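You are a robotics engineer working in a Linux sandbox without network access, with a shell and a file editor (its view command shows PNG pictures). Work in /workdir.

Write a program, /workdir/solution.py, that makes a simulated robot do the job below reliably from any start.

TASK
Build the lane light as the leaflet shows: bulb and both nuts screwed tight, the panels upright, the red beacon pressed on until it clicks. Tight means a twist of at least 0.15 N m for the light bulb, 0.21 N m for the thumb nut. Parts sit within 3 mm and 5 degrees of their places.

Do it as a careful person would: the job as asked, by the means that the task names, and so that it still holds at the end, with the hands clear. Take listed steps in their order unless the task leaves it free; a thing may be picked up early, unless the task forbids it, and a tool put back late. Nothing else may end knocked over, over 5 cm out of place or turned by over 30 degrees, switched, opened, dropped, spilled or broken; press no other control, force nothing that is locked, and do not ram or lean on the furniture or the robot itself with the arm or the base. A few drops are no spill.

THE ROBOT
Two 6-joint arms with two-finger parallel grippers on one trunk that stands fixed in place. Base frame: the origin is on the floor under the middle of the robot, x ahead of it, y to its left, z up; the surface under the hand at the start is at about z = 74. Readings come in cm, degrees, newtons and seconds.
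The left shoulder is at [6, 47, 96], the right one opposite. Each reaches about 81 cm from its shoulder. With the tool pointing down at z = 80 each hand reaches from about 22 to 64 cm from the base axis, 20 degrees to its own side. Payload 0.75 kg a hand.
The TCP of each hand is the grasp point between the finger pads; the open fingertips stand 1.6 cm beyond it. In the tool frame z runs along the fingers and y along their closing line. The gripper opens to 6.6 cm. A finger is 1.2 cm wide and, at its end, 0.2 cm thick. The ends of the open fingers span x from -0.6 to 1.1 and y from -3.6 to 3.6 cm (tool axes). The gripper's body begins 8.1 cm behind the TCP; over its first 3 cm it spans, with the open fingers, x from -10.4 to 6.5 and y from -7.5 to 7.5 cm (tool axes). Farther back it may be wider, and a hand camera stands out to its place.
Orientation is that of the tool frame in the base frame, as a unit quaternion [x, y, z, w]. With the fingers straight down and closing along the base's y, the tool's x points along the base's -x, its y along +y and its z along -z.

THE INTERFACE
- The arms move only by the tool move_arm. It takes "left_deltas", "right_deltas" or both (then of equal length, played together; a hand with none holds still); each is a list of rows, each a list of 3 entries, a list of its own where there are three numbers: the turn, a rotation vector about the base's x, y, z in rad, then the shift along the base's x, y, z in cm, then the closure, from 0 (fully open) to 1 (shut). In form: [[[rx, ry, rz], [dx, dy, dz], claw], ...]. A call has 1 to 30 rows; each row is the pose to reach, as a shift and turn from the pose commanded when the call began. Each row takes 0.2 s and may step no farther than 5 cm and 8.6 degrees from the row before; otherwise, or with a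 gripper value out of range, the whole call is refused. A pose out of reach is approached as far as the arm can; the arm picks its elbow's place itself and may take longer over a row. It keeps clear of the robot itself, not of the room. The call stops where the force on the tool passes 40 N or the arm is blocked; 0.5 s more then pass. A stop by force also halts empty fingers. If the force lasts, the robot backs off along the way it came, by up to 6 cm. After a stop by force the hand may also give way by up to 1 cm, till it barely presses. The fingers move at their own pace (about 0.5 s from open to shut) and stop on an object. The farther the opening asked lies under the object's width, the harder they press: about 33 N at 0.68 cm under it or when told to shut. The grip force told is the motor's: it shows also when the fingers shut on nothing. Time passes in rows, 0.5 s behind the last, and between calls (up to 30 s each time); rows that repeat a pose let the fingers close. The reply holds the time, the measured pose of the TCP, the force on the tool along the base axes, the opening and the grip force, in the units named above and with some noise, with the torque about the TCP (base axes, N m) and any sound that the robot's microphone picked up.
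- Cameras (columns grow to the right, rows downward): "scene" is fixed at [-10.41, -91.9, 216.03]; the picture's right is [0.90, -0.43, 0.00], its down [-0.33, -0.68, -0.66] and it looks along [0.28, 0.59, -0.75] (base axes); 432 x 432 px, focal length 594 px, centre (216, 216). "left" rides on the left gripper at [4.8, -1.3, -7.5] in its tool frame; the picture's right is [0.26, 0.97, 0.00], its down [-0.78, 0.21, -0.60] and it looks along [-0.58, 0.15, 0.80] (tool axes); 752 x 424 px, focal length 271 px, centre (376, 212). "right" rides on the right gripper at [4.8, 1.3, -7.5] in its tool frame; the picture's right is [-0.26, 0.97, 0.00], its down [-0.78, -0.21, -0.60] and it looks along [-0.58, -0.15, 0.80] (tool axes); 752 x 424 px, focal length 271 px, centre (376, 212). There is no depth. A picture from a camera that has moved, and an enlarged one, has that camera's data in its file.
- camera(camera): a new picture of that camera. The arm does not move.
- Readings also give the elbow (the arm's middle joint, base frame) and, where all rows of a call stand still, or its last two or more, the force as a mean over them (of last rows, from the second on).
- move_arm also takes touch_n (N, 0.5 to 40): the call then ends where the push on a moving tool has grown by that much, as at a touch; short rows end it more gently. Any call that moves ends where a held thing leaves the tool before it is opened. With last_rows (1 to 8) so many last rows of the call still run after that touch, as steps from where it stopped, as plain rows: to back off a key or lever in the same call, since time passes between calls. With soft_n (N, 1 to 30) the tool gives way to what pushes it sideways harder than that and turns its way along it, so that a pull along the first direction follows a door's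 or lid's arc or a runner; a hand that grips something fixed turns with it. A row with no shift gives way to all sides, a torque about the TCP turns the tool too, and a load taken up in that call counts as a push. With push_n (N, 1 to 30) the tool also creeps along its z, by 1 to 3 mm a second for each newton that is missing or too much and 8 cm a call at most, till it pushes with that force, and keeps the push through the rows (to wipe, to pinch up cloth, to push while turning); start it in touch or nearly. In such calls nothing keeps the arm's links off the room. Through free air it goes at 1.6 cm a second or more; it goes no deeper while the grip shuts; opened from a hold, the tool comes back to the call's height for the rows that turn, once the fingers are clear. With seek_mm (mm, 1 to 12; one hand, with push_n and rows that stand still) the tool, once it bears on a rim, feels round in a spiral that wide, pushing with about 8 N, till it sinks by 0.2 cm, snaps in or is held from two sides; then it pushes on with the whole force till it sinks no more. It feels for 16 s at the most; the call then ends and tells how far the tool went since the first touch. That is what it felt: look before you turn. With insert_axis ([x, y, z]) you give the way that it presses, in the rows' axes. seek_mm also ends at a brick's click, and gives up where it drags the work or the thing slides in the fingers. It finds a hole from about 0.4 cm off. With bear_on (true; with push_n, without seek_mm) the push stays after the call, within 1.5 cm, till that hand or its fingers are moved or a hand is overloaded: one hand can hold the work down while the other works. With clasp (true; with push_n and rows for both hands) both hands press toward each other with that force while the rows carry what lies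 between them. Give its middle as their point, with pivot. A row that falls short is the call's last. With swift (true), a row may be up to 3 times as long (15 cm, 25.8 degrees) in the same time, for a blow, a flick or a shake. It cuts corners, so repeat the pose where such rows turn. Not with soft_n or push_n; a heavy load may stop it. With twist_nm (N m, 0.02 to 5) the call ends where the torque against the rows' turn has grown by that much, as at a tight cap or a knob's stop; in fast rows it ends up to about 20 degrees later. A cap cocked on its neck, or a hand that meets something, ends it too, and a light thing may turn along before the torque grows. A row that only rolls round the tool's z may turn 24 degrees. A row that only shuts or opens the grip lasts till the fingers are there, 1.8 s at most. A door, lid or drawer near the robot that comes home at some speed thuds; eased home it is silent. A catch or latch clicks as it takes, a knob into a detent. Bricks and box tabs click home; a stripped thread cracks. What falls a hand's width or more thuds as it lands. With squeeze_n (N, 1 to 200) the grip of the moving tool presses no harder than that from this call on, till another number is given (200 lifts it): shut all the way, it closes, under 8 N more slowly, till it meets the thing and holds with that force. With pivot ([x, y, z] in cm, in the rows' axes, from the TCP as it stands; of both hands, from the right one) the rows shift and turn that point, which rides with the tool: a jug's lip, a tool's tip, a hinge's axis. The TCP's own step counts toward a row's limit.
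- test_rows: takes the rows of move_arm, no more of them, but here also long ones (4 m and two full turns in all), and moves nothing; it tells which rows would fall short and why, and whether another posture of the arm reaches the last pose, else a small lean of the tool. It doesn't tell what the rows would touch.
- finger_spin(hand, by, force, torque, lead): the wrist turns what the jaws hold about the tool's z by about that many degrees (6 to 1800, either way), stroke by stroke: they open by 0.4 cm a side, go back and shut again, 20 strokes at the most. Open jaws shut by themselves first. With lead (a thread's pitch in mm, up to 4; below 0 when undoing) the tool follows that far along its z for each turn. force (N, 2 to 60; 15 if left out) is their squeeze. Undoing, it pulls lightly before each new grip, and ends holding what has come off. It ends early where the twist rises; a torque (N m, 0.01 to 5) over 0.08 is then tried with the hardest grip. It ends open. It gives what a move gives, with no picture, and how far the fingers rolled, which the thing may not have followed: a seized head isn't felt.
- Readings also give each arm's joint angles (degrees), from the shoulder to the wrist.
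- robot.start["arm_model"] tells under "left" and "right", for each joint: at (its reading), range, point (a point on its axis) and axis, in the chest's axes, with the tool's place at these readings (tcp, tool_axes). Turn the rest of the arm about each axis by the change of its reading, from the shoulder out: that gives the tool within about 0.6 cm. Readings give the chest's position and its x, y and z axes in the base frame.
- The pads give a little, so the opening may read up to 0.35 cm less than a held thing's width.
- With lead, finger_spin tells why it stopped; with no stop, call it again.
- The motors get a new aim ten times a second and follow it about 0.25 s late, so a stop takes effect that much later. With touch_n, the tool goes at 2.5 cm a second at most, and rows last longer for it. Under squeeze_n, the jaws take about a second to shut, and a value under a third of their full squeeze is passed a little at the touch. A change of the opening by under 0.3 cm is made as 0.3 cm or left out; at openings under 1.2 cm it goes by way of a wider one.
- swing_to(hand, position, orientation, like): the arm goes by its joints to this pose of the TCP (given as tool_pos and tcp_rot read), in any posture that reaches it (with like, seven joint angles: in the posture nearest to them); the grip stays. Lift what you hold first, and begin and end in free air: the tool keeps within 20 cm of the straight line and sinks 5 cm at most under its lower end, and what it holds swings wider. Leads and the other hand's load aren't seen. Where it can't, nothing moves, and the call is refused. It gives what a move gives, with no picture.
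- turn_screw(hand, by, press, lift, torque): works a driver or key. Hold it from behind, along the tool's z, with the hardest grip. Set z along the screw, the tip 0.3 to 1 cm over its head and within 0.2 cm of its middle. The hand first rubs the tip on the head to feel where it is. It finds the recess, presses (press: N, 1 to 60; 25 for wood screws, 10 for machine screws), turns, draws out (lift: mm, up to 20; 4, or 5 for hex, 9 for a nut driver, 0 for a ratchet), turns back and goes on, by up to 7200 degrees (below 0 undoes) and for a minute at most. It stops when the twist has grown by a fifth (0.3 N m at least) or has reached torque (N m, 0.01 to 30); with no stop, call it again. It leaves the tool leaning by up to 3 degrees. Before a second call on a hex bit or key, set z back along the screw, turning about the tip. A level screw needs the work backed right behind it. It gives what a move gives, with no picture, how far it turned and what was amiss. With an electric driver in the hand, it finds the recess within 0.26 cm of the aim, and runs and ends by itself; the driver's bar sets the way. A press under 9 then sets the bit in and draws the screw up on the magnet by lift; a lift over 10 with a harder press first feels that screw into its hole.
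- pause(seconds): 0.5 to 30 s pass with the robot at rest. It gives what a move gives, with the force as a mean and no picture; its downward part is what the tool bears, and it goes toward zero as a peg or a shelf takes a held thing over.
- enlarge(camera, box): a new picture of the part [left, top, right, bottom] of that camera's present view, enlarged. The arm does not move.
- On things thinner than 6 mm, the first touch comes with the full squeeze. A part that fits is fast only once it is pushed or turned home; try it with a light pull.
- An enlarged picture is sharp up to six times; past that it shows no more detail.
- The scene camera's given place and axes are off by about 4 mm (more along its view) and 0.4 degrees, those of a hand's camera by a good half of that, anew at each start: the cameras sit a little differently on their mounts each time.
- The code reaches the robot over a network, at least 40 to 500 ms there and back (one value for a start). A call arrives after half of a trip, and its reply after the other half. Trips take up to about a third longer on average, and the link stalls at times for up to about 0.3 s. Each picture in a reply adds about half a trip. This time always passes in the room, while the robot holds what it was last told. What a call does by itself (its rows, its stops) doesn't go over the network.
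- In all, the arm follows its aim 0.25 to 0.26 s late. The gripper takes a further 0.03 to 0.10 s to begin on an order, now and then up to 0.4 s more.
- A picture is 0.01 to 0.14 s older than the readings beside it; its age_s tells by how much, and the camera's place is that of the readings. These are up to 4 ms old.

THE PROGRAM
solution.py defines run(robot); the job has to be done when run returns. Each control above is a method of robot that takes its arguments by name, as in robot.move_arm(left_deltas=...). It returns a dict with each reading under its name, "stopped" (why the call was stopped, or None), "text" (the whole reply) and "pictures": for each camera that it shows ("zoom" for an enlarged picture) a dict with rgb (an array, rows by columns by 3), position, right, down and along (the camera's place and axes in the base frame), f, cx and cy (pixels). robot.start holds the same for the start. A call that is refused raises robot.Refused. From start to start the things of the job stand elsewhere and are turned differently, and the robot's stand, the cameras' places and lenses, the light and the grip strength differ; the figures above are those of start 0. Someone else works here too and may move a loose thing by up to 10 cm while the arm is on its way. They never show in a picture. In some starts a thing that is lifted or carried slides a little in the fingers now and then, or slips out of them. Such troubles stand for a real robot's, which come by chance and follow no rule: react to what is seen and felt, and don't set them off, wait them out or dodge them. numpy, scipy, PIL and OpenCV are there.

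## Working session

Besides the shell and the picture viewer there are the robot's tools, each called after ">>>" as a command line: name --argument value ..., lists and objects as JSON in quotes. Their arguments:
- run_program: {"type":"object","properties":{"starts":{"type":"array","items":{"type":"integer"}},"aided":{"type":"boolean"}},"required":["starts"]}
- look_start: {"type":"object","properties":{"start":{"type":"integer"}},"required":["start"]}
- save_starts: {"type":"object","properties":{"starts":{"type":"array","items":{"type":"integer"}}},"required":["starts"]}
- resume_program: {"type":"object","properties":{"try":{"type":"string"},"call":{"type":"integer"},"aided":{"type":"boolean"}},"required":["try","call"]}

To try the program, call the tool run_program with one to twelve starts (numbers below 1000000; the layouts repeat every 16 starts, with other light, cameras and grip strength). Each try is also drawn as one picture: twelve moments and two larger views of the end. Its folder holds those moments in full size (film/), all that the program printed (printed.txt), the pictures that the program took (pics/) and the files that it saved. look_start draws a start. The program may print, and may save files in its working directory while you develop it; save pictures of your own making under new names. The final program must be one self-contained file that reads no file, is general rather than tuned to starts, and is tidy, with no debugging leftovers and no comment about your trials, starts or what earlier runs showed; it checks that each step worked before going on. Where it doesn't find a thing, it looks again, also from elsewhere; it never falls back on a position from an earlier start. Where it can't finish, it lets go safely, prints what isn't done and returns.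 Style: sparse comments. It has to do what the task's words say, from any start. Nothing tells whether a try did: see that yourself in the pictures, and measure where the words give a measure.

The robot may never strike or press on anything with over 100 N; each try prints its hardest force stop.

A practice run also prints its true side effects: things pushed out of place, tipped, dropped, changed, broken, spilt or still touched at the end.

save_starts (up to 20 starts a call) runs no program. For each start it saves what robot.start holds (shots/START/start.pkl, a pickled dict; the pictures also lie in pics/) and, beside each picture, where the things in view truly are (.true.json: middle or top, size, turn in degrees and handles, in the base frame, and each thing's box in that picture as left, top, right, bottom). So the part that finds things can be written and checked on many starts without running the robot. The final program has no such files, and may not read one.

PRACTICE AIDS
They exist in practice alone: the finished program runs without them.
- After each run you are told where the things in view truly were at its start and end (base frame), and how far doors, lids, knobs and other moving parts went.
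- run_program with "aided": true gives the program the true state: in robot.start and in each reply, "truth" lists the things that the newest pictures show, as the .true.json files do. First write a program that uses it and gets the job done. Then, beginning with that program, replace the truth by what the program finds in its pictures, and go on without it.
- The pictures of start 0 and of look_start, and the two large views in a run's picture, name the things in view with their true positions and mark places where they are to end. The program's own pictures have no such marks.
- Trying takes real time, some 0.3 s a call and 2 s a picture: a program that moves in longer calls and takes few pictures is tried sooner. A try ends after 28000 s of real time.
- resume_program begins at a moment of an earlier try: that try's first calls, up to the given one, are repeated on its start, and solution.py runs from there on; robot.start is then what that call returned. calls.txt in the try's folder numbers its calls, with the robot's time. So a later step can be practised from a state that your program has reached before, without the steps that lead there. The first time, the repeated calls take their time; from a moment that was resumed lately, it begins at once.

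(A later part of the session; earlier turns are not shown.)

```bash
cd /workdir && cat src/g_arm.py src/h_sight.py
```

```text
from f_belief import *


# ---------------------------------------------------------------- arms

FRICTION = np.array([0.10, 0.10, 0.10, 0.11, 0.18, 0.10])
SAG = np.array([0.0, 0.146, 0.17, 0.6, 0.0, 0.0])
OFFSETS = np.array([0.6, 0.6, 1.1, 1.7, 1.1, 1.8])
FLEX = np.array([0.0, 0.1, 0.3, 0.3, 0.3, 0.0])
PLAY = np.array([0.12, 0.08, 0.10, 0.20, 0.15, 0.20])
SUBSETS = np.array(list(itertools.product((0.0, 1.0), repeat=6)))


class Trouble(Exception):
    """A step that did not work and may be tried again."""


class Arm:
    """One arm. Its true pose is its reading plus joint offsets, flex and play, which the filter learns."""

    def __init__(self, robot, belief, name):
        start = robot.start
        self.robot, self.belief, self.name = robot, belief, name
        self.side = 1 if name == "left" else -1
        self.chain = Chain(start["arm_model"][name], np.array(start["chest position"]))
        self.errors, self.claw, self.held, self.heard = np.zeros(18), 0.0, None, ""
        self.slot = belief.enrol(self, np.diag(np.r_[OFFSETS, FLEX, PLAY] ** 2))
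        self.q, self.failures = None, []
        self.note(start)
        self.command = self.holding(self.q)
        self.eye = Eye(belief, name, start["pictures"][name], self)

    def absorb(self, step):
        self.errors = self.errors + step
        self.pose = self.chain.forward(self.q + self.bend(self.q))

    def bend(self, q):
        return self.errors[:6] + self.errors[6:12] * self.chain.weight(q) + self.errors[12:]

    def jacobian(self):
        J, joints = np.zeros((6, len(self.belief.P))), self.chain.jacobian(self.q, self.pose[:3, 3])
        J[:, self.slot] = np.hstack([joints, joints * self.chain.weight(self.q), joints])
        return J

    def note(self, reply):
        self.gap, self.force = reply[self.name + "_finger_gap"], np.array(reply[self.name + "_ft_force"])
        self.torque = np.array(reply[self.name + "_wrist_torque"])
        q = np.array(reply[self.name + "_joint angles"])[JOINTS]
        place = self.chain.forward(q)[:3, 3]
        J = self.chain.jacobian(q, place)[:3]
        self.sense(q + J.T @ np.linalg.solve(J @ J.T + 0.7 * np.eye(3), reply[self.name + "_tool_pos"] - place))

    def sense(self, q):
        if self.q is not None:
            moved = np.abs(q - self.q)
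            self.forget(np.exp(-moved / 25 - moved.max() / 60))
        self.q = q
        self.absorb(0)

    def forget(self, kept):
        """Lets the play of the joints take new values."""
        play, P = np.arange(self.slot.stop - 6, self.slot.stop), self.belief.P
        P[play] *= kept[:, None]
        P[:, play] *= kept
        P[play, play] += (1 - kept ** 2) * PLAY ** 2
        self.errors[12:] *= kept

    def aim(self, T):
        """Joint readings that bring the true tool to T."""
        q = self.chain.solve(T)[0]
        return q - self.bend(q - self.errors[:6])

    def bodies(self, q=None, gap=None):
        links = self.chain.links(self.q + self.bend(self.q) if q is None else q)
        return links + [(finger_boxes(self.gap if gap is None else gap), links[0][1])]

    def holding(self, q):
        """The joint command that just bears the arm's weight at q."""
        return q - SAG * self.chain.weight(q)

    def friction(self, q):
        return FRICTION + 0.1 * np.abs(self.chain.weight(q))

    @property
    def slack(self):
        return self.command - self.holding(self.q)

    def paced(self, commands):
        """The joint commands, with more of them put in where a row would step too far."""
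        rows = [self.command]
        for command in commands:
            move = between(self.chain.forward(rows[-1]), self.chain.forward(command))
            n = int(max(norm(move[:3]) / 4.6, deg(norm(move[3:])) / 8))
            rows += list(np.linspace(rows[-1], command, 2 + n + (n > 0))[1:])
        return rows[1:]

    def send(self, commands, **options):
        """Goes through these joint commands. Returns why it was stopped, if it was."""
        commands = self.paced(commands)
        for i in range(0, len(commands), 30):
            rows = [between(self.chain.forward(self.command), self.chain.forward(c)) for c in commands[i:i + 30]]
            rows = [[d[3:].tolist(), d[:3].tolist(), float(self.claw)] for d in rows]
            reply = self.robot.move_arm(**{self.name + "_deltas": rows}, **options)
            self.note(reply)
            self.heard += "".join(line for line in reply["text"].splitlines() if line.startswith("heard"))
            self.command = self.q if reply["stopped"] else commands[i:i + 30][-1]
            if self.held and self.gap < 0.4 * self.held.kind.width:
                thing, self.held = self.held, None
                thing.put(None, thing.pose, on_table(3, 30))
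                thing.known = False
                raise Trouble(f"the {thing.kind.name} slipped out of the fingers")
            if reply["stopped"]:
                return reply["stopped"]
        return ""

    def follow(self, path, step=3.0, touching=False, ease=1.0, **options):
        """Goes through joint readings, leading each joint by its friction."""
        rows, q, slack = [], self.q, self.slack
        for goal in path:
            band = self.friction(goal)
            lead = np.where(np.abs(goal - q) > 0.02, np.sign(goal - q) * band, np.clip(slack, -band, band))
            lead = np.where(lead * slack < 0, slack + ease * (lead - slack), lead)
            move = between(self.chain.forward(q), self.chain.forward(goal))
            n = int(max(norm(move[:3]) / step, deg(norm(move[3:])) / 5.5, np.abs(goal - q).max() / 5)) + 1
            rows += [(q + (goal - q) * k / n, slack + (lead - slack) * min(1, k / 2 + (n < 2))) for k in range(1, n + 1)]
            q, slack = goal, lead
        before = self.q if len(rows) <= 30 else rows[-30][0]
        stopped = self.send([self.holding(q) + lead for q, lead in rows], **options)
        if not touching:
            if stopped:
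                raise Trouble(f"the {self.name} hand met something")
            sliding = (np.sign(lead) * (self.q - before) > 0.15) & (np.abs(lead) >= band)
            self.command = self.command + np.where(sliding, 0.4 * (lead - self.slack), 0)
            self.command = self.holding(self.q) + np.clip(self.slack, -1.1 * band, 1.1 * band)
        return stopped

    def straight(self, goal, step=1.5, **options):
        start, shift = self.pose, between(self.pose, goal)
        n = int(max(norm(shift[:3]) / step, deg(norm(shift[3:])) / 5)) + 1
        return self.follow([self.aim(nudged(start, shift * k / n)) for k in range(1, n + 1)], **options)

    def edge(self, goal, point, tolerance, **options):
        """One small move of a point of the tool toward its goal, which reverses as few joints as it can."""
        now = self.pose @ pose(point)
        error = between(now, goal @ pose(point)) / tolerance
        J = self.chain.jacobian(self.q, now[:3, 3]) / tolerance[:, None]
        Js = J * SUBSETS[:, None]
        moves = np.linalg.solve(Js.transpose(0, 2, 1) @ Js + 0.02 * np.eye(6), (error @ Js)[..., None])[..., 0]
        scatter = SUBSETS * (0.02 + 0.2 * np.abs(np.sign(moves) * self.friction(self.q) - self.slack))
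        cost = ((moves @ J.T - error) ** 2).sum(1) + ((scatter * norm(J, axis=0)) ** 2).sum(1)
        cost[0] = np.inf
        self.follow([self.q + moves[cost.argmin()]], **options)

    def settle(self, goal, point, tolerance, tries=10):
        """Brings a point of the tool, and the tool's turn, within tolerance."""
        for _ in range(tries):
            if np.abs(between(self.pose @ pose(point), goal @ pose(point)) / tolerance).max() < 1:
                return
            self.edge(goal, point, tolerance, ease=0.85)

    def shake(self, strength):
        """Jiggles the joints about their command, less and less, so that friction lets go."""
        amplitude = strength * (self.friction(self.q) + [0.3, 0.0, 0.15, 0.5, 0.5, 0.5])
        phases = np.arange(10)[:, None] * np.pi * np.array([0.5, 1, 1, 1, 0.5, 1]) + [0, 0, np.pi, 0, np.pi / 2, 0]
        self.send([*(self.command + amplitude * np.cos(phases) * np.linspace(1.2, 0.5, 10)[:, None]), self.command])

    def relax(self):
        self.send([self.holding(self.q)] * 2)

    def grip(self, gap, squeeze=200):
        """Opens the fingers to this gap, or with 0 shuts them with at most this force."""
        self.claw = float(np.clip(1 - gap / JAWS, 0, 1))
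        self.send([self.command] * 3, squeeze_n=squeeze)
from g_arm import *


# ---------------------------------------------------------------- sight

BENCH = np.array([[15.0, -58.0], [82.0, 62.0]])
FINEST = 27  # pixels per cm


class Sight:
    """The cameras, and what is known of the arms and the things."""

    def __init__(self, robot):
        self.robot, self.belief = robot, Belief()
        self.arms = [Arm(robot, self.belief, name) for name in ("left", "right")]
        self.scene = Eye(self.belief, "scene", robot.start["pictures"]["scene"])
        kinds = [LAMP, RACK, HOLDER, ROOF, BEACON, BULB, NUT, NUT, *PANELS, LEAFLET]
        self.things = [Thing(self.belief, kind) for kind in kinds]
        self.lamp, self.rack, self.holder, self.roof, self.beacon, self.bulb = self.things[:6]
        self.nuts, self.panels, self.leaflet = self.things[6:8], self.things[8:12], self.things[12]
        self.cup = Seat(self.holder, pose(UP * (0.3 + GLOBE)), 1.7, 0, [-UP * GLOBE], within(0.1, 0.3, 1.5, 9))
        self.parked, self.bench = set(), BENCH

    def shoot(self, eye, points=None, pad=1.5):
        """A picture, enlarged round the given points; None if they are out of view."""
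        box, size = None, eye.plain.size
        if points is not None:
            P = apply(inv(eye.pose), points)
            uv, pad = eye.plain.pixel(P), pad * eye.plain.f / max(P[:, 2].min(), 3)
            lo, hi = np.maximum(uv.min(0) - pad, 0), np.minimum(uv.max(0) + pad, size)
            if (hi - lo < 2.2 * pad).any() and not eye.plain.within(uv).any():
                return None
            part = max(((hi - lo) / size).max(), 1 / 6, eye.plain.f / (FINEST * max(P[:, 2].mean(), 3)))
            corner = np.clip((lo + hi - part * size) / 2, 0, size * (1 - part))
            box = np.r_[corner, corner + part * size].tolist() if part < 0.8 else None
        if box:
            return Picture(self.robot.enlarge(camera=eye.name, box=box)["pictures"]["zoom"], eye.gains)
        return Picture(self.robot.camera(camera=eye.name)["pictures"][eye.name], eye.gains)

    def blockers(self, eye, thing):
        bodies = [(t.kind.shape, t.pose) for t in self.things if t.known and t is not thing]
        for arm in self.arms:
            bodies += [(finger_hulls(arm.gap, grow=0.1), arm.pose)] if arm is eye.arm else arm.bodies()
        return [(shape, inv(eye.pose) @ T) for shape, T in bodies]

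    def expected(self, eye, picture, body, shape):
        T, J = relative(eye, body)
        middle = apply(T, shape.middle)
        far = norm(middle)
        S = J @ self.belief.P @ J.T + spread(0.012 + 0.0002 * far, 0.08)
        S[:3, :3] += np.outer(middle, middle) * (0.002 + 0.3 * far / (picture.f * shape.radius)) ** 2
        if shape.glossy and body.parent is eye.arm is not None:  # seen edge-on
            S += twice(T[:3, :3]) @ spread([1.5, 0, 1.5], [0, 15, 0]) @ twice(T[:3, :3].T)
        return T, J, S

    def match(self, eye, picture, body, shape, others):
        """Fits a body's edges within what the filter allows, without changing the filter."""
        T, _, S = self.expected(eye, picture, body, shape)
        return locate(picture, shape, T, S, others)

    def learn(self, eye, picture, body, shape, found):
        T, J, S = self.expected(eye, picture, body, shape)
        doubt = max(0.82 - found.share, 0) * (body is self.lamp)
        self.belief.update(J, S + spread(0.8 * doubt, 4 * doubt), between(T, found.T), found.info)

    def measure(self, eye, picture, thing):
        if picture is None:
            return Fit(None)
        shape, others = thing.kind.shape, self.blockers(eye, thing)
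        found = self.match(eye, picture, thing, shape, others)
        if found.share < 0.8 and found.shown > (25 if thing.carried else 40):
            trusted = self.belief.P.copy()
            if thing is self.lamp or thing.fitted:
                self.belief.P *= 9
            else:
                thing.loosen(thing.give(4))
            wider = self.match(eye, picture, thing, shape, others)
            if wider.good and wider.count > 1.15 * found.count and wider.share > 0.7:
                found = wider
            else:
                self.belief.P = trusted
        if found.good:
            self.learn(eye, picture, thing, shape, found)
        return found

    def look(self, eye, things, points=None, pad=1.5):
        """Measures these things, in this order, in a new picture."""
        picture = self.shoot(eye, points, pad)
        return [self.measure(eye, picture, thing) for thing in things]

    def outline(self, thing):
        return apply(thing.pose, thing.kind.shape.corners)

    def calibrate(self, arm):
        """Finds how the hand's camera sits, from the fingertips."""
        for gap in (0.6, 3.0):
            arm.grip(gap)
            picture = self.shoot(arm.eye, apply(arm.pose, [(0, -2, 1.6), (0, 2, 1.6), (0, 0, -1)]), 1.0)
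            fingers = finger_hulls(arm.gap, DARK)
            found = self.match(arm.eye, picture, arm, fingers, ())
            if found.good:
                self.learn(arm.eye, picture, arm, fingers, found)

    def spots(self, eye, picture, thing, kind, near):
        """Places on the table, the likeliest first, where a patch of the kind's paint and size stands out."""
        hidden = np.zeros(picture.size[::-1], np.uint8)
        for shape, T in self.blockers(eye, thing):
            for middle, half in zip(shape.middles, shape.halves) if not shape.hulls else ():
                P = apply(T, middle + half * np.array(list(itertools.product((-1, 1), repeat=3))))
                if P[:, 2].min() > 3:
                    cv2.fillConvexPoly(hidden, cv2.convexHull(picture.pixel(P).astype(np.int32)), 1)
        axes = [np.arange(lo, hi, np.clip(kind.size / 3, 0.6, 1.5)) for lo, hi in BENCH.T]
        places = np.stack(np.meshgrid(*axes, apply(kind.resting(0, 0, 0), kind.anchor)[2]), -1).reshape(-1, 3)
        P = apply(inv(eye.pose), places)
        keep = picture.within(picture.pixel(P)) & (P[:, 2] > 5)
        places, P, angle = places[keep], P[keep], np.arange(12)[:, None] * np.pi / 6
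        if not len(P):
            return []
        e1 = unit(np.cross(P, [0, 1, 0]))
        ring = kind.size * (np.cos(angle) * e1[:, None] + np.sin(angle) * np.cross(unit(P), e1)[:, None])
        uvs = [picture.pixel(P[:, None] + k * ring) for k in (np.resize([0.7, 0.45], 12)[:, None], 1.4)]
        inner, outer = (picture.colour(uv) for uv in uvs)
        cells = [np.clip(uv.astype(int), 0, picture.size - 1) for uv in uvs]
        seen = picture.within(uvs[0]) & (hidden[cells[0][..., 1], cells[0][..., 0]] == 0)
        inside = painted(inner, kind.paint)
        if kind.paint == WHITE:
            seen &= painted(outer, WHITE) | ~inside
            votes = np.where(inside, np.clip(np.log((inner.sum(-1) + 9) / (outer.sum(-1) + 9)) / 0.2, -1, 1), -1)
        else:
            votes = 1.0 * inside - 0.6 * painted(outer, kind.paint) * (hidden[cells[1][..., 1], cells[1][..., 0]] == 0)
        score, found = (votes * seen).sum(1) / np.maximum(seen.sum(1), 8), []
        if near is not None:
            score *= np.where(norm(places - near, axis=1) < 15, 1, 0.6)
        while score.max() > (0.1 if kind is FULL_RACK else 0.22) and len(found) < 4:
            found.append(places[score.argmax()])
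            score[norm(places - found[-1], axis=1) < 1.5 + 1.2 * kind.size] = 0
        return found

    def find(self, eye, picture, thing, near=None):
        """Searches a picture for a thing that rests on the table."""
        kind, thing.known = FULL_RACK if thing is self.rack else thing.kind, False
        shape, best = kind.shape, None
        yaws = np.arange(0, 360 if kind is BULB else kind.period or 1, 10 if shape.radius > 8 else 15)
        for place in self.spots(eye, picture, thing, kind, near):
            doubt = 1.0 + 0.6 * kind.size
            close = self.shoot(eye, place[None], norm(shape.corners - kind.anchor, axis=1).max() + doubt / 2)
            camera, others, tries = eye.pose, self.blockers(eye, thing), []
            far = norm(place - camera[:3, 3])
            small = close.shrunk(close.f / far * shape.radius / 36)
            for yaw in yaws:
                T = kind.resting(0, 0, yaw)
                T = shifted(T, place - apply(T, kind.anchor))
                for score, offset in slide(small, shape, inv(camera) @ T, others, doubt * small.f / far, 1):
                    ray = camera[:3, :3] @ small.ray(small.pixel(apply(inv(camera), place)) + offset)
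                    tries.append((score, shifted(T, camera[:3, 3] + ray * (place[2] - camera[2, 3]) / ray[2] - place)))
            for _, T in sorted(tries, key=lambda t: -t[0])[:4]:
                thing.put(None, T, on_table(0.8, 7))
                found = self.match(eye, close, thing, shape, others)
                whole = len(Edges(close, shape, found.T).points)
                merit = found.share * min(1, found.shown / (0.6 * whole + 1)) ** 0.5
                if found.good and merit > (best[0] if best else 0.62) and coated(close, kind, found.T, others) > 1.35 - merit:
                    best = merit, camera @ found.T, close
                if best and best[0] > 0.88:
                    break
            if best and best[0] > 0.72:
                break
        if best:
            thing.lay(kind.settled(best[1]), 0.8, 7)
            found = self.match(eye, best[2], thing, shape, self.blockers(eye, thing))
            thing.loosen(spread([20, 20, 0.15 * (thing is self.lamp)], [0, 0, 20]))
            self.learn(eye, best[2], thing, shape, found)
        return bool(best)
```

```bash
cd /workdir && cat src/i_plan.py src/j_scout.py
```

```text
from h_sight import *


# ---------------------------------------------------------------- planning

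ROOM = Shape([slab(70, 150, 0, TABLE, NOTHING, x=84), slab(18, 70, 0, 83, NOTHING)] +
             [slab(90, 20, 0, 200, NOTHING, x=50, y=y) for y in (-86, 86)])
DETOUR = 50  # the price of a relay that only brings a part nearer


@functools.lru_cache(None)
def grasps(kind):
    """Tool poses in the part's frame, and what each costs."""
    offsets = np.array([0, -0.3, 0.3, -0.65, 0.65]) * kind.shape.halves[0, 0] if kind in PANELS else [0.0]
    turns = range(0, 180, 15) if kind is ROOF else [0]
    tilts, skews = (range(-126, 127, 9), (0, -20, 20, -40, 40)) if kind is BULB else (range(-kind.steepest, kind.steepest + 1, 6), [0])
    options = list(itertools.product(tilts, turns, offsets, skews))
    return (np.array([grasp(kind, *option) for option in options]),
            np.array([0.15 * abs(offset) + 0.05 * abs(skew) for _, _, offset, skew in options]))


def grasp(kind, tilt, turn=0, offset=0, skew=0):
    pad = [TIP[0] * min(1, 0.3 + abs(tilt) / 15), 0, TIP[2] - kind.depth]
    return pose((offset, 0, kind.grip), rot_z(turn) @ rot_y(-tilt) @ DOWN @ rot_z(skew)) @ inv(pose(pad))


def opening(kind):
    return 6.0 if kind is BULB else min(JAWS, kind.width + 2.2)


def eased(arm, tool):
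    """The tool pose, leant just so far that the arm reaches it."""
    axis = unit(np.cross(arm.chain.shoulder - tool[:3, 3], tool[:3, 2]))
    leant = (turned(tool, rad(angle) * axis, tool[:3, 3]) for angle in range(0, 30, 2))
    return next((T for T in leant if arm.chain.solve(T)[1] > 0), tool)


def backed(arm, tool, height, drawn=1.0):
    """The tool pose raised, and drawn back along the fingers."""
    return eased(arm, shifted(tool, height * (UP - drawn * (tool[:3, 2] - tool[2, 2] * UP))))


def facing(arm, place, point, pitch):
    """The tool pose that puts the hand's camera at a place, seeing a point `pitch` degrees off the fingers' line."""
    d = np.array(point) - place
    R = rot_z(deg(np.arctan2(d[1], d[0]))) @ rot_y(pitch - deg(np.arctan2(norm(d[:2]), -d[2]))) @ DOWN
    return pose(place - R @ arm.eye.mount[:3, 3], R)


def crowding(arm, tool, gap, obstacles, margin=0.6):
    """A cost that grows as the arm comes near things."""
    *links, fingers = arm.bodies(arm.chain.solve(tool)[0], gap)
    body = clearance(solids(links), obstacles)
    if body < margin:
        return np.inf
    tips = clearance(solids([fingers]), obstacles, 1.0)
    return np.inf if tips < margin - 0.58 else 1.5 / (body + 0.1) + 0.3 / (max(tips, 0) + 0.2)


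def headroom(arm, tool, obstacles, drawn):
    """The arm's least gap to things on its way up from a tool pose."""
    return min(clearance(solids(arm.chain.links(arm.chain.solve(backed(arm, tool, h, drawn))[0])[:2]), obstacles, 1.5) for h in (2.5, 5.5))


class Site:
    """A seat at which one arm is to take or leave a part, with the grasps that it can use there."""

    def __init__(self, planner, arm, thing, seat, ignore=(), holds=None, rolls=(0,)):
        kind = thing.kind
        self.arm, self.kind, self.seat, self.T = arm, kind, seat, seat.at(seat.rest)
        self.grasps, self.prices = grasps(kind) if holds is None else (np.array(holds), np.zeros(len(holds)))
        self.margin = 0.6 if holds is None else 0.1
        turns = list(itertools.product(range(0, 360, kind.period or 15), rolls))
        self.turns = np.array([turned(pose(R=rot_z(a)), [rad(roll), 0, 0], UP * kind.grip) for a, roll in turns])
        self.obstacles = planner.obstacles(arm, (thing, *ignore), False)
        tools, self.checked = self.T @ self.turns @ self.grasps[:, None], {}
        self.costs = 0.5 * (deg(np.arccos(np.clip(-tools[..., 2, 2], -1, 1))) / 30) ** 2 + 0.8 * np.abs(turns)[:, 1]
        for height in (0, max(seat.mouth - seat.rest + 1.5, 3.5)):
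            q, room = arm.chain.solve(tools + pose(UP * height) - pose())
            strain = 4 / np.maximum(room, 1) + 0.2 * (q[..., [3, 5]] ** 2).sum(-1) / 1e4
            self.costs += np.where(room > 10 * self.margin - 2, strain, np.inf)
        for tool in arm.failures if holds is None else ():
            self.costs += 3 * (norm((tools - tool)[..., :3, :] * [1, 1, 1, 0.15], axis=(2, 3)) < 0.45)
        self.bounds = self.costs.min(1)

    def best(self, g):
        """Cost and symmetric turn of the best way to use grasp g."""
        if g not in self.checked:
            best = np.inf, None
            for s in np.argsort(self.costs[g]):
                if self.costs[g, s] < best[0]:
                    tool = self.T @ self.turns[s] @ self.grasps[g]
                    cost = self.costs[g, s] + crowding(self.arm, tool, opening(self.kind), self.obstacles, self.margin)
                    if cost < best[0] and headroom(self.arm, tool, self.obstacles, 0) > self.margin:
                        best = cost, self.turns[s]
            self.checked[g] = best
        return self.checked[g]

    def usable(self):
        options = [(self.best(g)[0] + self.prices[g], g) for g in np.nonzero(np.isfinite(self.bounds))[0]]
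        return [(cost, self.best(g)[1] @ self.grasps[g]) for cost, g in sorted(options) if np.isfinite(cost)]


class Carry:
    """One arm taking a part with a grasp to a seat, or, without one, to where the other hand takes it over."""

    def __init__(self, arm, cost=np.inf, grasp=None, seat=None, meeting=None):
        self.arm, self.cost, self.grasp, self.seat, self.meeting = arm, cost, grasp, seat, meeting


def cheapest(starts, ends):
    best = Carry(None)
    for a, b in zip(starts, ends):
        bounds = a.prices + a.bounds + b.bounds
        for g in np.argsort(bounds):
            if bounds[g] + 1.2 >= best.cost:
                break
            if np.isfinite(b.best(g)[0]) and a.prices[g] + a.best(g)[0] + b.best(g)[0] < best.cost:
                best = Carry(a.arm, a.prices[g] + a.best(g)[0] + b.best(g)[0], a.best(g)[1] @ a.grasps[g], b.seat)
    return best


def price(chain):
    return sum(carry.cost + 1.5 for carry in chain)


class Planner(Sight):
    def other(self, arm):
        return self.arms[arm is self.arms[0]]

    def obstacles(self, arm, ignore=(), with_arm=True):
        bodies = [(ROOM, pose())] + [(t.kind.shape, t.pose) for t in self.things if t.known and t not in ignore]
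        return solids(bodies + (self.other(arm).bodies() if with_arm else []))

    def lane(self, arm, tool, thing):
        """How far the hand draws back along its fingers, on the freest way to and from a thing."""
        obstacles = self.obstacles(arm, [thing], False)
        return max((1.0, 0.5, 0.0), key=lambda drawn: headroom(arm, tool, obstacles, drawn))

    def route(self, arm, goal):
        """Joint readings on a free way to the goal."""
        obstacles, start = self.obstacles(arm, [arm.held]), arm.q
        bend = arm.bend((start + goal) / 2)

        def room(q):
            bodies = arm.bodies(q + bend)
            if arm.held:
                bodies.append((arm.held.kind.shape, bodies[0][1] @ arm.held.T))
            return clearance(solids(bodies), obstacles), bodies[0][1][:3, 3]

        def free(path, wanted, slope):
            for a, b in zip(path, path[1:]):
                n = int((np.abs(b - a) * [1, 1, 1, 0.4, 0.4, 0.3]).max() / 2) + 2
                for share in np.random.default_rng(0).permutation(np.linspace(0, 1, n)):
                    gap, place = room(a + (b - a) * share)
                    if gap < min(wanted, *(g - 0.3 + slope * norm(place - p) for g, p in ends)) or place[0] < 14:
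                        return False
            return True

        def away(q, height, drawn=0):
            T = arm.chain.forward(q)
            lifted, spare = arm.chain.solve(shifted(T, height * (UP - drawn * (UP + T[:3, 2]))))
            return lifted if spare > 0 else q + height * np.array([0, -1, 0, 0, 0.5, 0])

        ends, rng = [room(start), room(goal)], np.random.default_rng(1)
        exits = [(0, 0), *itertools.product((5, 10, 16, 24), (0, 1))]
        for margins in (3.0, 0.15), (1.8, 0.06), (1.0, 0.0):
            for a, b in sorted(itertools.product(exits, repeat=2), key=np.sum):
                path = [start, away(start, *a), away(goal, *b), goal]
                if free(path, *margins):
                    return path[1:]
            for _ in range(150):
                a, b = (away(q, rng.uniform(0, 20), rng.uniform(0, 1.5)) for q in (start, goal))
                via = away((start + goal) / 2, 15) + rng.normal(0, [15, 12, 15, 15, 15, 15])
                if arm.chain.solve(arm.chain.forward(via))[1] > 0 and free([start, a, via, b, goal], *margins):
                    return [a, via, b, goal]
        raise Trouble("no free way for the arm")

    def lookout(self, arm, point, places, pitch):
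        """Of these camera places, the reachable one at which the arm hides least from the scene camera."""
        camera, obstacles, options = self.scene.pose, self.obstacles(arm, [arm.held], False), []
        table = np.array([(x, y, TABLE + 3) for x in range(25, 70, 4) for y in range(-42, 50, 4)], float)
        weights = 1 + 8 * (norm(table - point, axis=1) < 16)
        for place in places:
            tool = facing(arm, np.array(place, float), point, pitch)
            q, room = arm.chain.solve(tool)
            if room > 8 and clearance(solids(arm.bodies(q, JAWS)), obstacles) > 3.5:
                hidden = cast([(s, inv(camera) @ T) for s, T in arm.bodies(q)], unit(apply(inv(camera), table)))[2] >= 0
                options.append((weights @ hidden + 0.5 * abs(norm(place - np.array(point)) - 45), tool))
        return min(options, key=lambda option: option[0])[1] if options else None

    def post(self, arm, points, busy, liked):
        """A tool pose from which this hand's camera sees the points diagonally, clear of the busy bodies."""
        middle, options = points.mean(0), []
        obstacles = [np.vstack(pair) for pair in zip(self.obstacles(arm, (), False), solids(busy))]
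        for bearing, far, rise in itertools.product(range(75, 170, 10), (26, 32, 40, 50), (22, 32, 45)):
            place = middle + rot_z(arm.side * bearing) @ rot_y(-rise) @ [far, 0, 0]
            tool = facing(arm, place, middle, 26)
            q, room = arm.chain.solve(tool)
            if room > 8 and tool[0, 3] > 16 and clearance(solids(arm.bodies(q, JAWS)), obstacles, 5) > 4.5:
                depth = cast([(shape, shifted(T, -place)) for shape, T in busy], unit(points - place))[0]
                hidden = (depth < norm(points - place, axis=1) - 1).mean()
                options.append((6 * hidden + (bearing - liked) ** 2 / 600 + far / 12 + rise / 30, tool))
        return min(options, key=lambda option: option[0])[1] if options else None

    def free_spots(self, thing, towards, reserved=(), movable=()):
        """Empty seats on the known part of the table, nearest first to some points, each with the movable things in its way."""
        kind, (lo, hi), spots = thing.kind, self.bench, []
        fixed = [(t.kind.shape, t.pose) for t in self.things if t.known and t is not thing and t not in movable]
        fixed, step = solids([*fixed, *reserved]), 3.0 if kind is BULB else 2.0
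        for x, y in itertools.product(np.arange(lo[0], hi[0], step), np.arange(lo[1], hi[1], step)):
            far = sum(max(norm([x, y] - p[:2]), 45) ** 4 for p in towards) ** 0.25
            spots += [(far, x, y, yaw) for yaw in range(0, 360 if kind is BULB else kind.period or 1, 30)]
        for _, x, y, yaw in sorted(spots):
            T = kind.resting(x, y, yaw)
            body, edge = solids([(kind.shape, T)]), apply(T, kind.shape.corners)[:, 0].min()
            if edge > lo[0] - (3 if kind is ROOF else 0) and clearance(body, fixed) > (1.2 if kind is ROOF else 2.5):
                yield Seat(None, T), [t for t in movable if clearance(body, solids([(t.kind.shape, t.pose)])) < 1.2]

    def sites(self, thing, seat, ignore=(), rolls=(0,)):
        return [Site(self, arm, thing, seat, ignore, None, rolls) for arm in self.arms]

    def handover(self, thing, starts, ends):
        """Two carries that pass a panel from hand to hand."""
        gap, half_turn = opening(thing.kind), pose(R=rot_z(180))
        hand = lambda g: solids([(HAND, g), (finger_boxes(gap), g)])
        pairs = [(c1 + c2, a.arm, g1, turn @ g2) for a, b in zip(starts, ends[::-1])
                 for (c1, g1), (c2, g2) in itertools.product(a.usable(), b.usable()) for turn in (pose(), half_turn)]
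        for cost, giver, g1, g2 in sorted(pairs, key=lambda pair: pair[0]):
            if g1[:3, 2] @ g2[:3, 2] < 0.6 and clearance(hand(g1), hand(g2), 1.5) > 1.2:
                taker, options = self.other(giver), []
                roll = deg(np.arctan2(-g1[0, 2] - g2[0, 2], -g1[2, 2] - g2[2, 2]))
                for x, y, yaw in itertools.product((30, 36), (-6, 0, 6), (70, 90, 110, 250, 270, 290)):
                    T = pose((x, y, 104), rot_z(yaw) @ rot_y(-roll)) @ pose(-UP * thing.kind.grip)
                    (q1, room1), (q2, room2) = giver.chain.solve(T @ g1), taker.chain.solve(T @ g2)
                    if min(room1, room2) > 10 and clearance(solids(giver.bodies(q1, gap)[1:4]), solids(taker.bodies(q2, gap))) > 3:
                        options.append((np.abs(np.r_[q1[[3, 5]], q2[[3, 5]]]).sum() - min(room1, room2, 40), T))
                if options:
                    meeting = min(options, key=lambda option: option[0])[1]
                    return [Carry(giver, cost + 6, g1, meeting=meeting), Carry(taker, 0, g2, ends[0].seat)]
        return [Carry(None)]

    def pinch(self, thing):
        """A carry that only gets a ball out of a tight place: with the very fingertips, at the end of an arm's reach."""
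        best, centre = Carry(None), thing.pose[:3, 3]
        tips = [(x, y, TIP[2]) for x in (-0.15, 0.9) for y in (-0.5 * opening(BULB), 0.5 * opening(BULB))]
        for arm, bearing, roll in itertools.product(self.arms, range(0, 360, 10), range(0, 360, 10)):
            obstacles = self.obstacles(arm, [thing], False)
            tools = np.array([pose(centre, rot_z(bearing) @ rot_y(tilt) @ rot_z(roll) @ DOWN) for tilt in range(50)]) @ pose(0.1 * UP - TIP)
            for tool in tools[arm.chain.solve(tools)[1] > 0][:6:2]:
                if apply(tool, tips)[:, 2].min() > TABLE + 0.05 and abs(tool[:3, 1] @ thing.pose[:3, 2]) < 0.6:
                    gap = min(clearance(solids(arm.chain.links(arm.chain.solve(tool)[0])), obstacles, 1.5), headroom(arm, tool, obstacles, 0))
                    cost = 2 / max(gap, 1e-3) + 2 * abs(tool[2, 1]) + sum(norm(tool - failed) < 0.4 for failed in arm.failures)
                    if gap > 0.25 and cost < best.cost:
                        best = Carry(arm, cost, inv(thing.pose) @ tool)
        return [best]

    def plan(self, thing, seat, reserved=None):
        """The cheapest chain of carries to a seat, and the small parts in its way. With reserved space, a relay is forced."""
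        first = self.sites(thing, Seat(None, thing.pose), (), range(-9, 10, 3) if thing.kind in PANELS else (0,))
        if thing is self.bulb and not any(site.usable() for site in first):
            return self.pinch(thing), []
        last = self.sites(thing, seat)
        targets = [(last, [])]
        if thing is self.bulb and self.holder.known and thing.parent is not self.holder:
            stage = self.sites(thing, self.cup)
            targets.append((stage, [cheapest(stage, last)]))
        best = [Carry(None)] if reserved else min(([cheapest(first, target)] + rest for target, rest in targets), key=price)
        if thing.kind in PANELS:
            return (best if price(best) < 22 else min(best, self.handover(thing, first, last), key=price)), []
        options = [(price(best), best, [])]
        if price(best) > (9 if len(targets) == 1 else 13):
            shoulders = [min((arm.chain.shoulder for arm in self.arms), key=lambda s: norm(s - T[:3, 3])) for T in (thing.pose, seat.at())]
            movable = [t for t in (*self.nuts, self.beacon) if t.known and not t.parent] if thing is self.roof else []
            for tried, (spot, in_way) in enumerate(self.free_spots(thing, shoulders, reserved or (), movable)):
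                score = min(option[0] for option in options)
                if tried > (400 if score > DETOUR else 60):
                    break
                middle = self.sites(thing, spot, in_way)
                onward = min(([cheapest(middle, target)] + rest for target, rest in targets), key=price)
                beyond = min(price(onward), DETOUR + tried / 10) + 1 + 5 * len(in_way)
                if beyond + 3 < score:
                    carry = cheapest(first, middle)
                    options.append((price([carry]) + beyond, [carry] + onward * int(np.isfinite(price(onward))), in_way))
        return min(options, key=lambda option: option[0])[1:]
from i_plan import *


# ---------------------------------------------------------------- getting about and finding things

class Scout(Planner):
    def travel(self, arm, tool):
        arm.follow(self.route(arm, arm.aim(eased(arm, tool))))

    def park(self, arm):
        """Takes a hand to its own side, from where its camera watches the lamp."""
        if arm not in self.parked:
            point = raised(self.lamp.pose, 10)[:3, 3] if self.lamp.known else np.array([46.0, 6.0, 80.0])
            places = [(x, arm.side * y, z) for x in (18, 26, 34, 42) for y in (40, 46, 52) for z in (104, 111, 118)]
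            arm.claw = arm.claw if arm.held else 0.0
            self.travel(arm, self.lookout(arm, point, places, 26))
            self.parked.add(arm)

    def engage(self, arm):
        self.park(self.other(arm))
        self.parked.discard(arm)

    def attend(self, arm, tools, points, bearing=135):
        """Posts the other hand where it sees the points while this one works at these tool poses."""
        busy = arm.bodies() + [body for tool in tools for body in arm.bodies(arm.aim(tool))]
        tool = self.post(self.other(arm), points, busy, bearing)
        if tool is not None:
            self.parked.discard(self.other(arm))
            self.travel(self.other(arm), tool)
            self.look(self.other(arm).eye, [self.lamp], self.outline(self.lamp))

    def scan(self, eye, missing, near):
        picture = self.shoot(eye)
        if eye.arm and self.lamp.known:
            self.measure(eye, picture, self.lamp)
        for thing in list(missing):
            if (self.lamp.known or thing is self.lamp) and self.find(eye, picture, thing, near):
                missing.remove(thing)
                for part, slot in zip(self.panels, SLOTS) if thing is self.rack else ():
                    part.put(thing, slot, spread([0.4, 0.08, 0.05], [2.0, 0.3, 0.8]))
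                    part.known = True
        return not missing

    def search(self, things, near=None):
        """Finds things on the table: from the scene camera, then with the hands' cameras from place after place."""
        missing = list(things)
        for thing in missing:
            thing.known = False
        if self.scan(self.scene, missing, near):
            return
        points = [(x, y) for y in (-24, 30, 0) for x in (35, 58)]
        if near is not None:
            points = [near[:2]] + sorted(points, key=lambda p: norm(p - near[:2]))
        for x, y in points:
            arm, point = self.arms[int(y < 0)], np.array([x, y, TABLE])
            places = [(min(x, 50) - back, y + arm.side * out, z) for back in (3, 10) for out in (0, 10, 20) for z in (108, 115)]
            tool = self.lookout(arm, point, places, 14)
            if tool is not None:
                self.engage(arm)
                self.travel(arm, tool)
                if self.scan(arm.eye, missing, near) or self.scan(self.scene, missing, near):
                    return
        raise Trouble("did not find the " + ", ".join(thing.kind.name for thing in missing))

    def find_leaflet(self, views):
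        """Finds where behind the lamp a bright sheet best fits these (eye, picture) pairs."""
        grid = np.array(list(itertools.product(np.arange(14, 30, 0.6), range(-18, 19), np.arange(-16, 17, 1.5))))
        grid[:, :2] += self.lamp.pose[:2, 3]
        rim = [(0, y, 0) for y in range(-20, 21, 2)] + [(0, y, z) for y in (-21, 21) for z in range(1, 29, 3)]
        inward = np.array([(0, 0, 1) if z == 0 else (0, -np.sign(y), 0) for _, y, z in rim])
        turns, score = Rotation.from_euler("z", grid[:, 2:], degrees=True).as_matrix(), 0
        for eye, picture in views:
            rims = [apply(LEAFLET.rest, rim + step * inward) @ turns.transpose(0, 2, 1) for step in (0.6, -0.6)]
            inner, outer = (picture.pixel(apply(inv(eye.pose), P + np.c_[grid[:, :2], 0 * grid[:, 0] + TABLE][:, None])) for P in rims)
            a, b = (picture.colour(uv).min(-1) + 10 for uv in (inner, outer))
            score += (np.clip(np.log(a / b) / 0.15, -1, 1) * picture.within(outer) * (a < 2 * b)).sum(1)
        self.leaflet.lay(LEAFLET.resting(*grid[score.argmax()]))

    def survey(self):
        for arm in self.arms:
            self.calibrate(arm)
            self.park(arm)
        self.search(self.things[:8])
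        places = np.array([thing.pose[:2, 3] for thing in self.things[:8]])
        self.bench = np.array([self.lamp.pose[0, 3] - APRON + 2, places[:, 1].min() - 1]), places.max(0) + [2, 0]
        self.parked.clear()
        for arm in self.arms:
            self.park(arm)
            self.look(arm.eye, [self.lamp, self.roof, self.holder])
            self.look(arm.eye, [self.lamp], self.outline(self.lamp))
        self.find_leaflet([(eye, self.shoot(eye)) for eye in (self.scene, *(arm.eye for arm in self.arms))])
```

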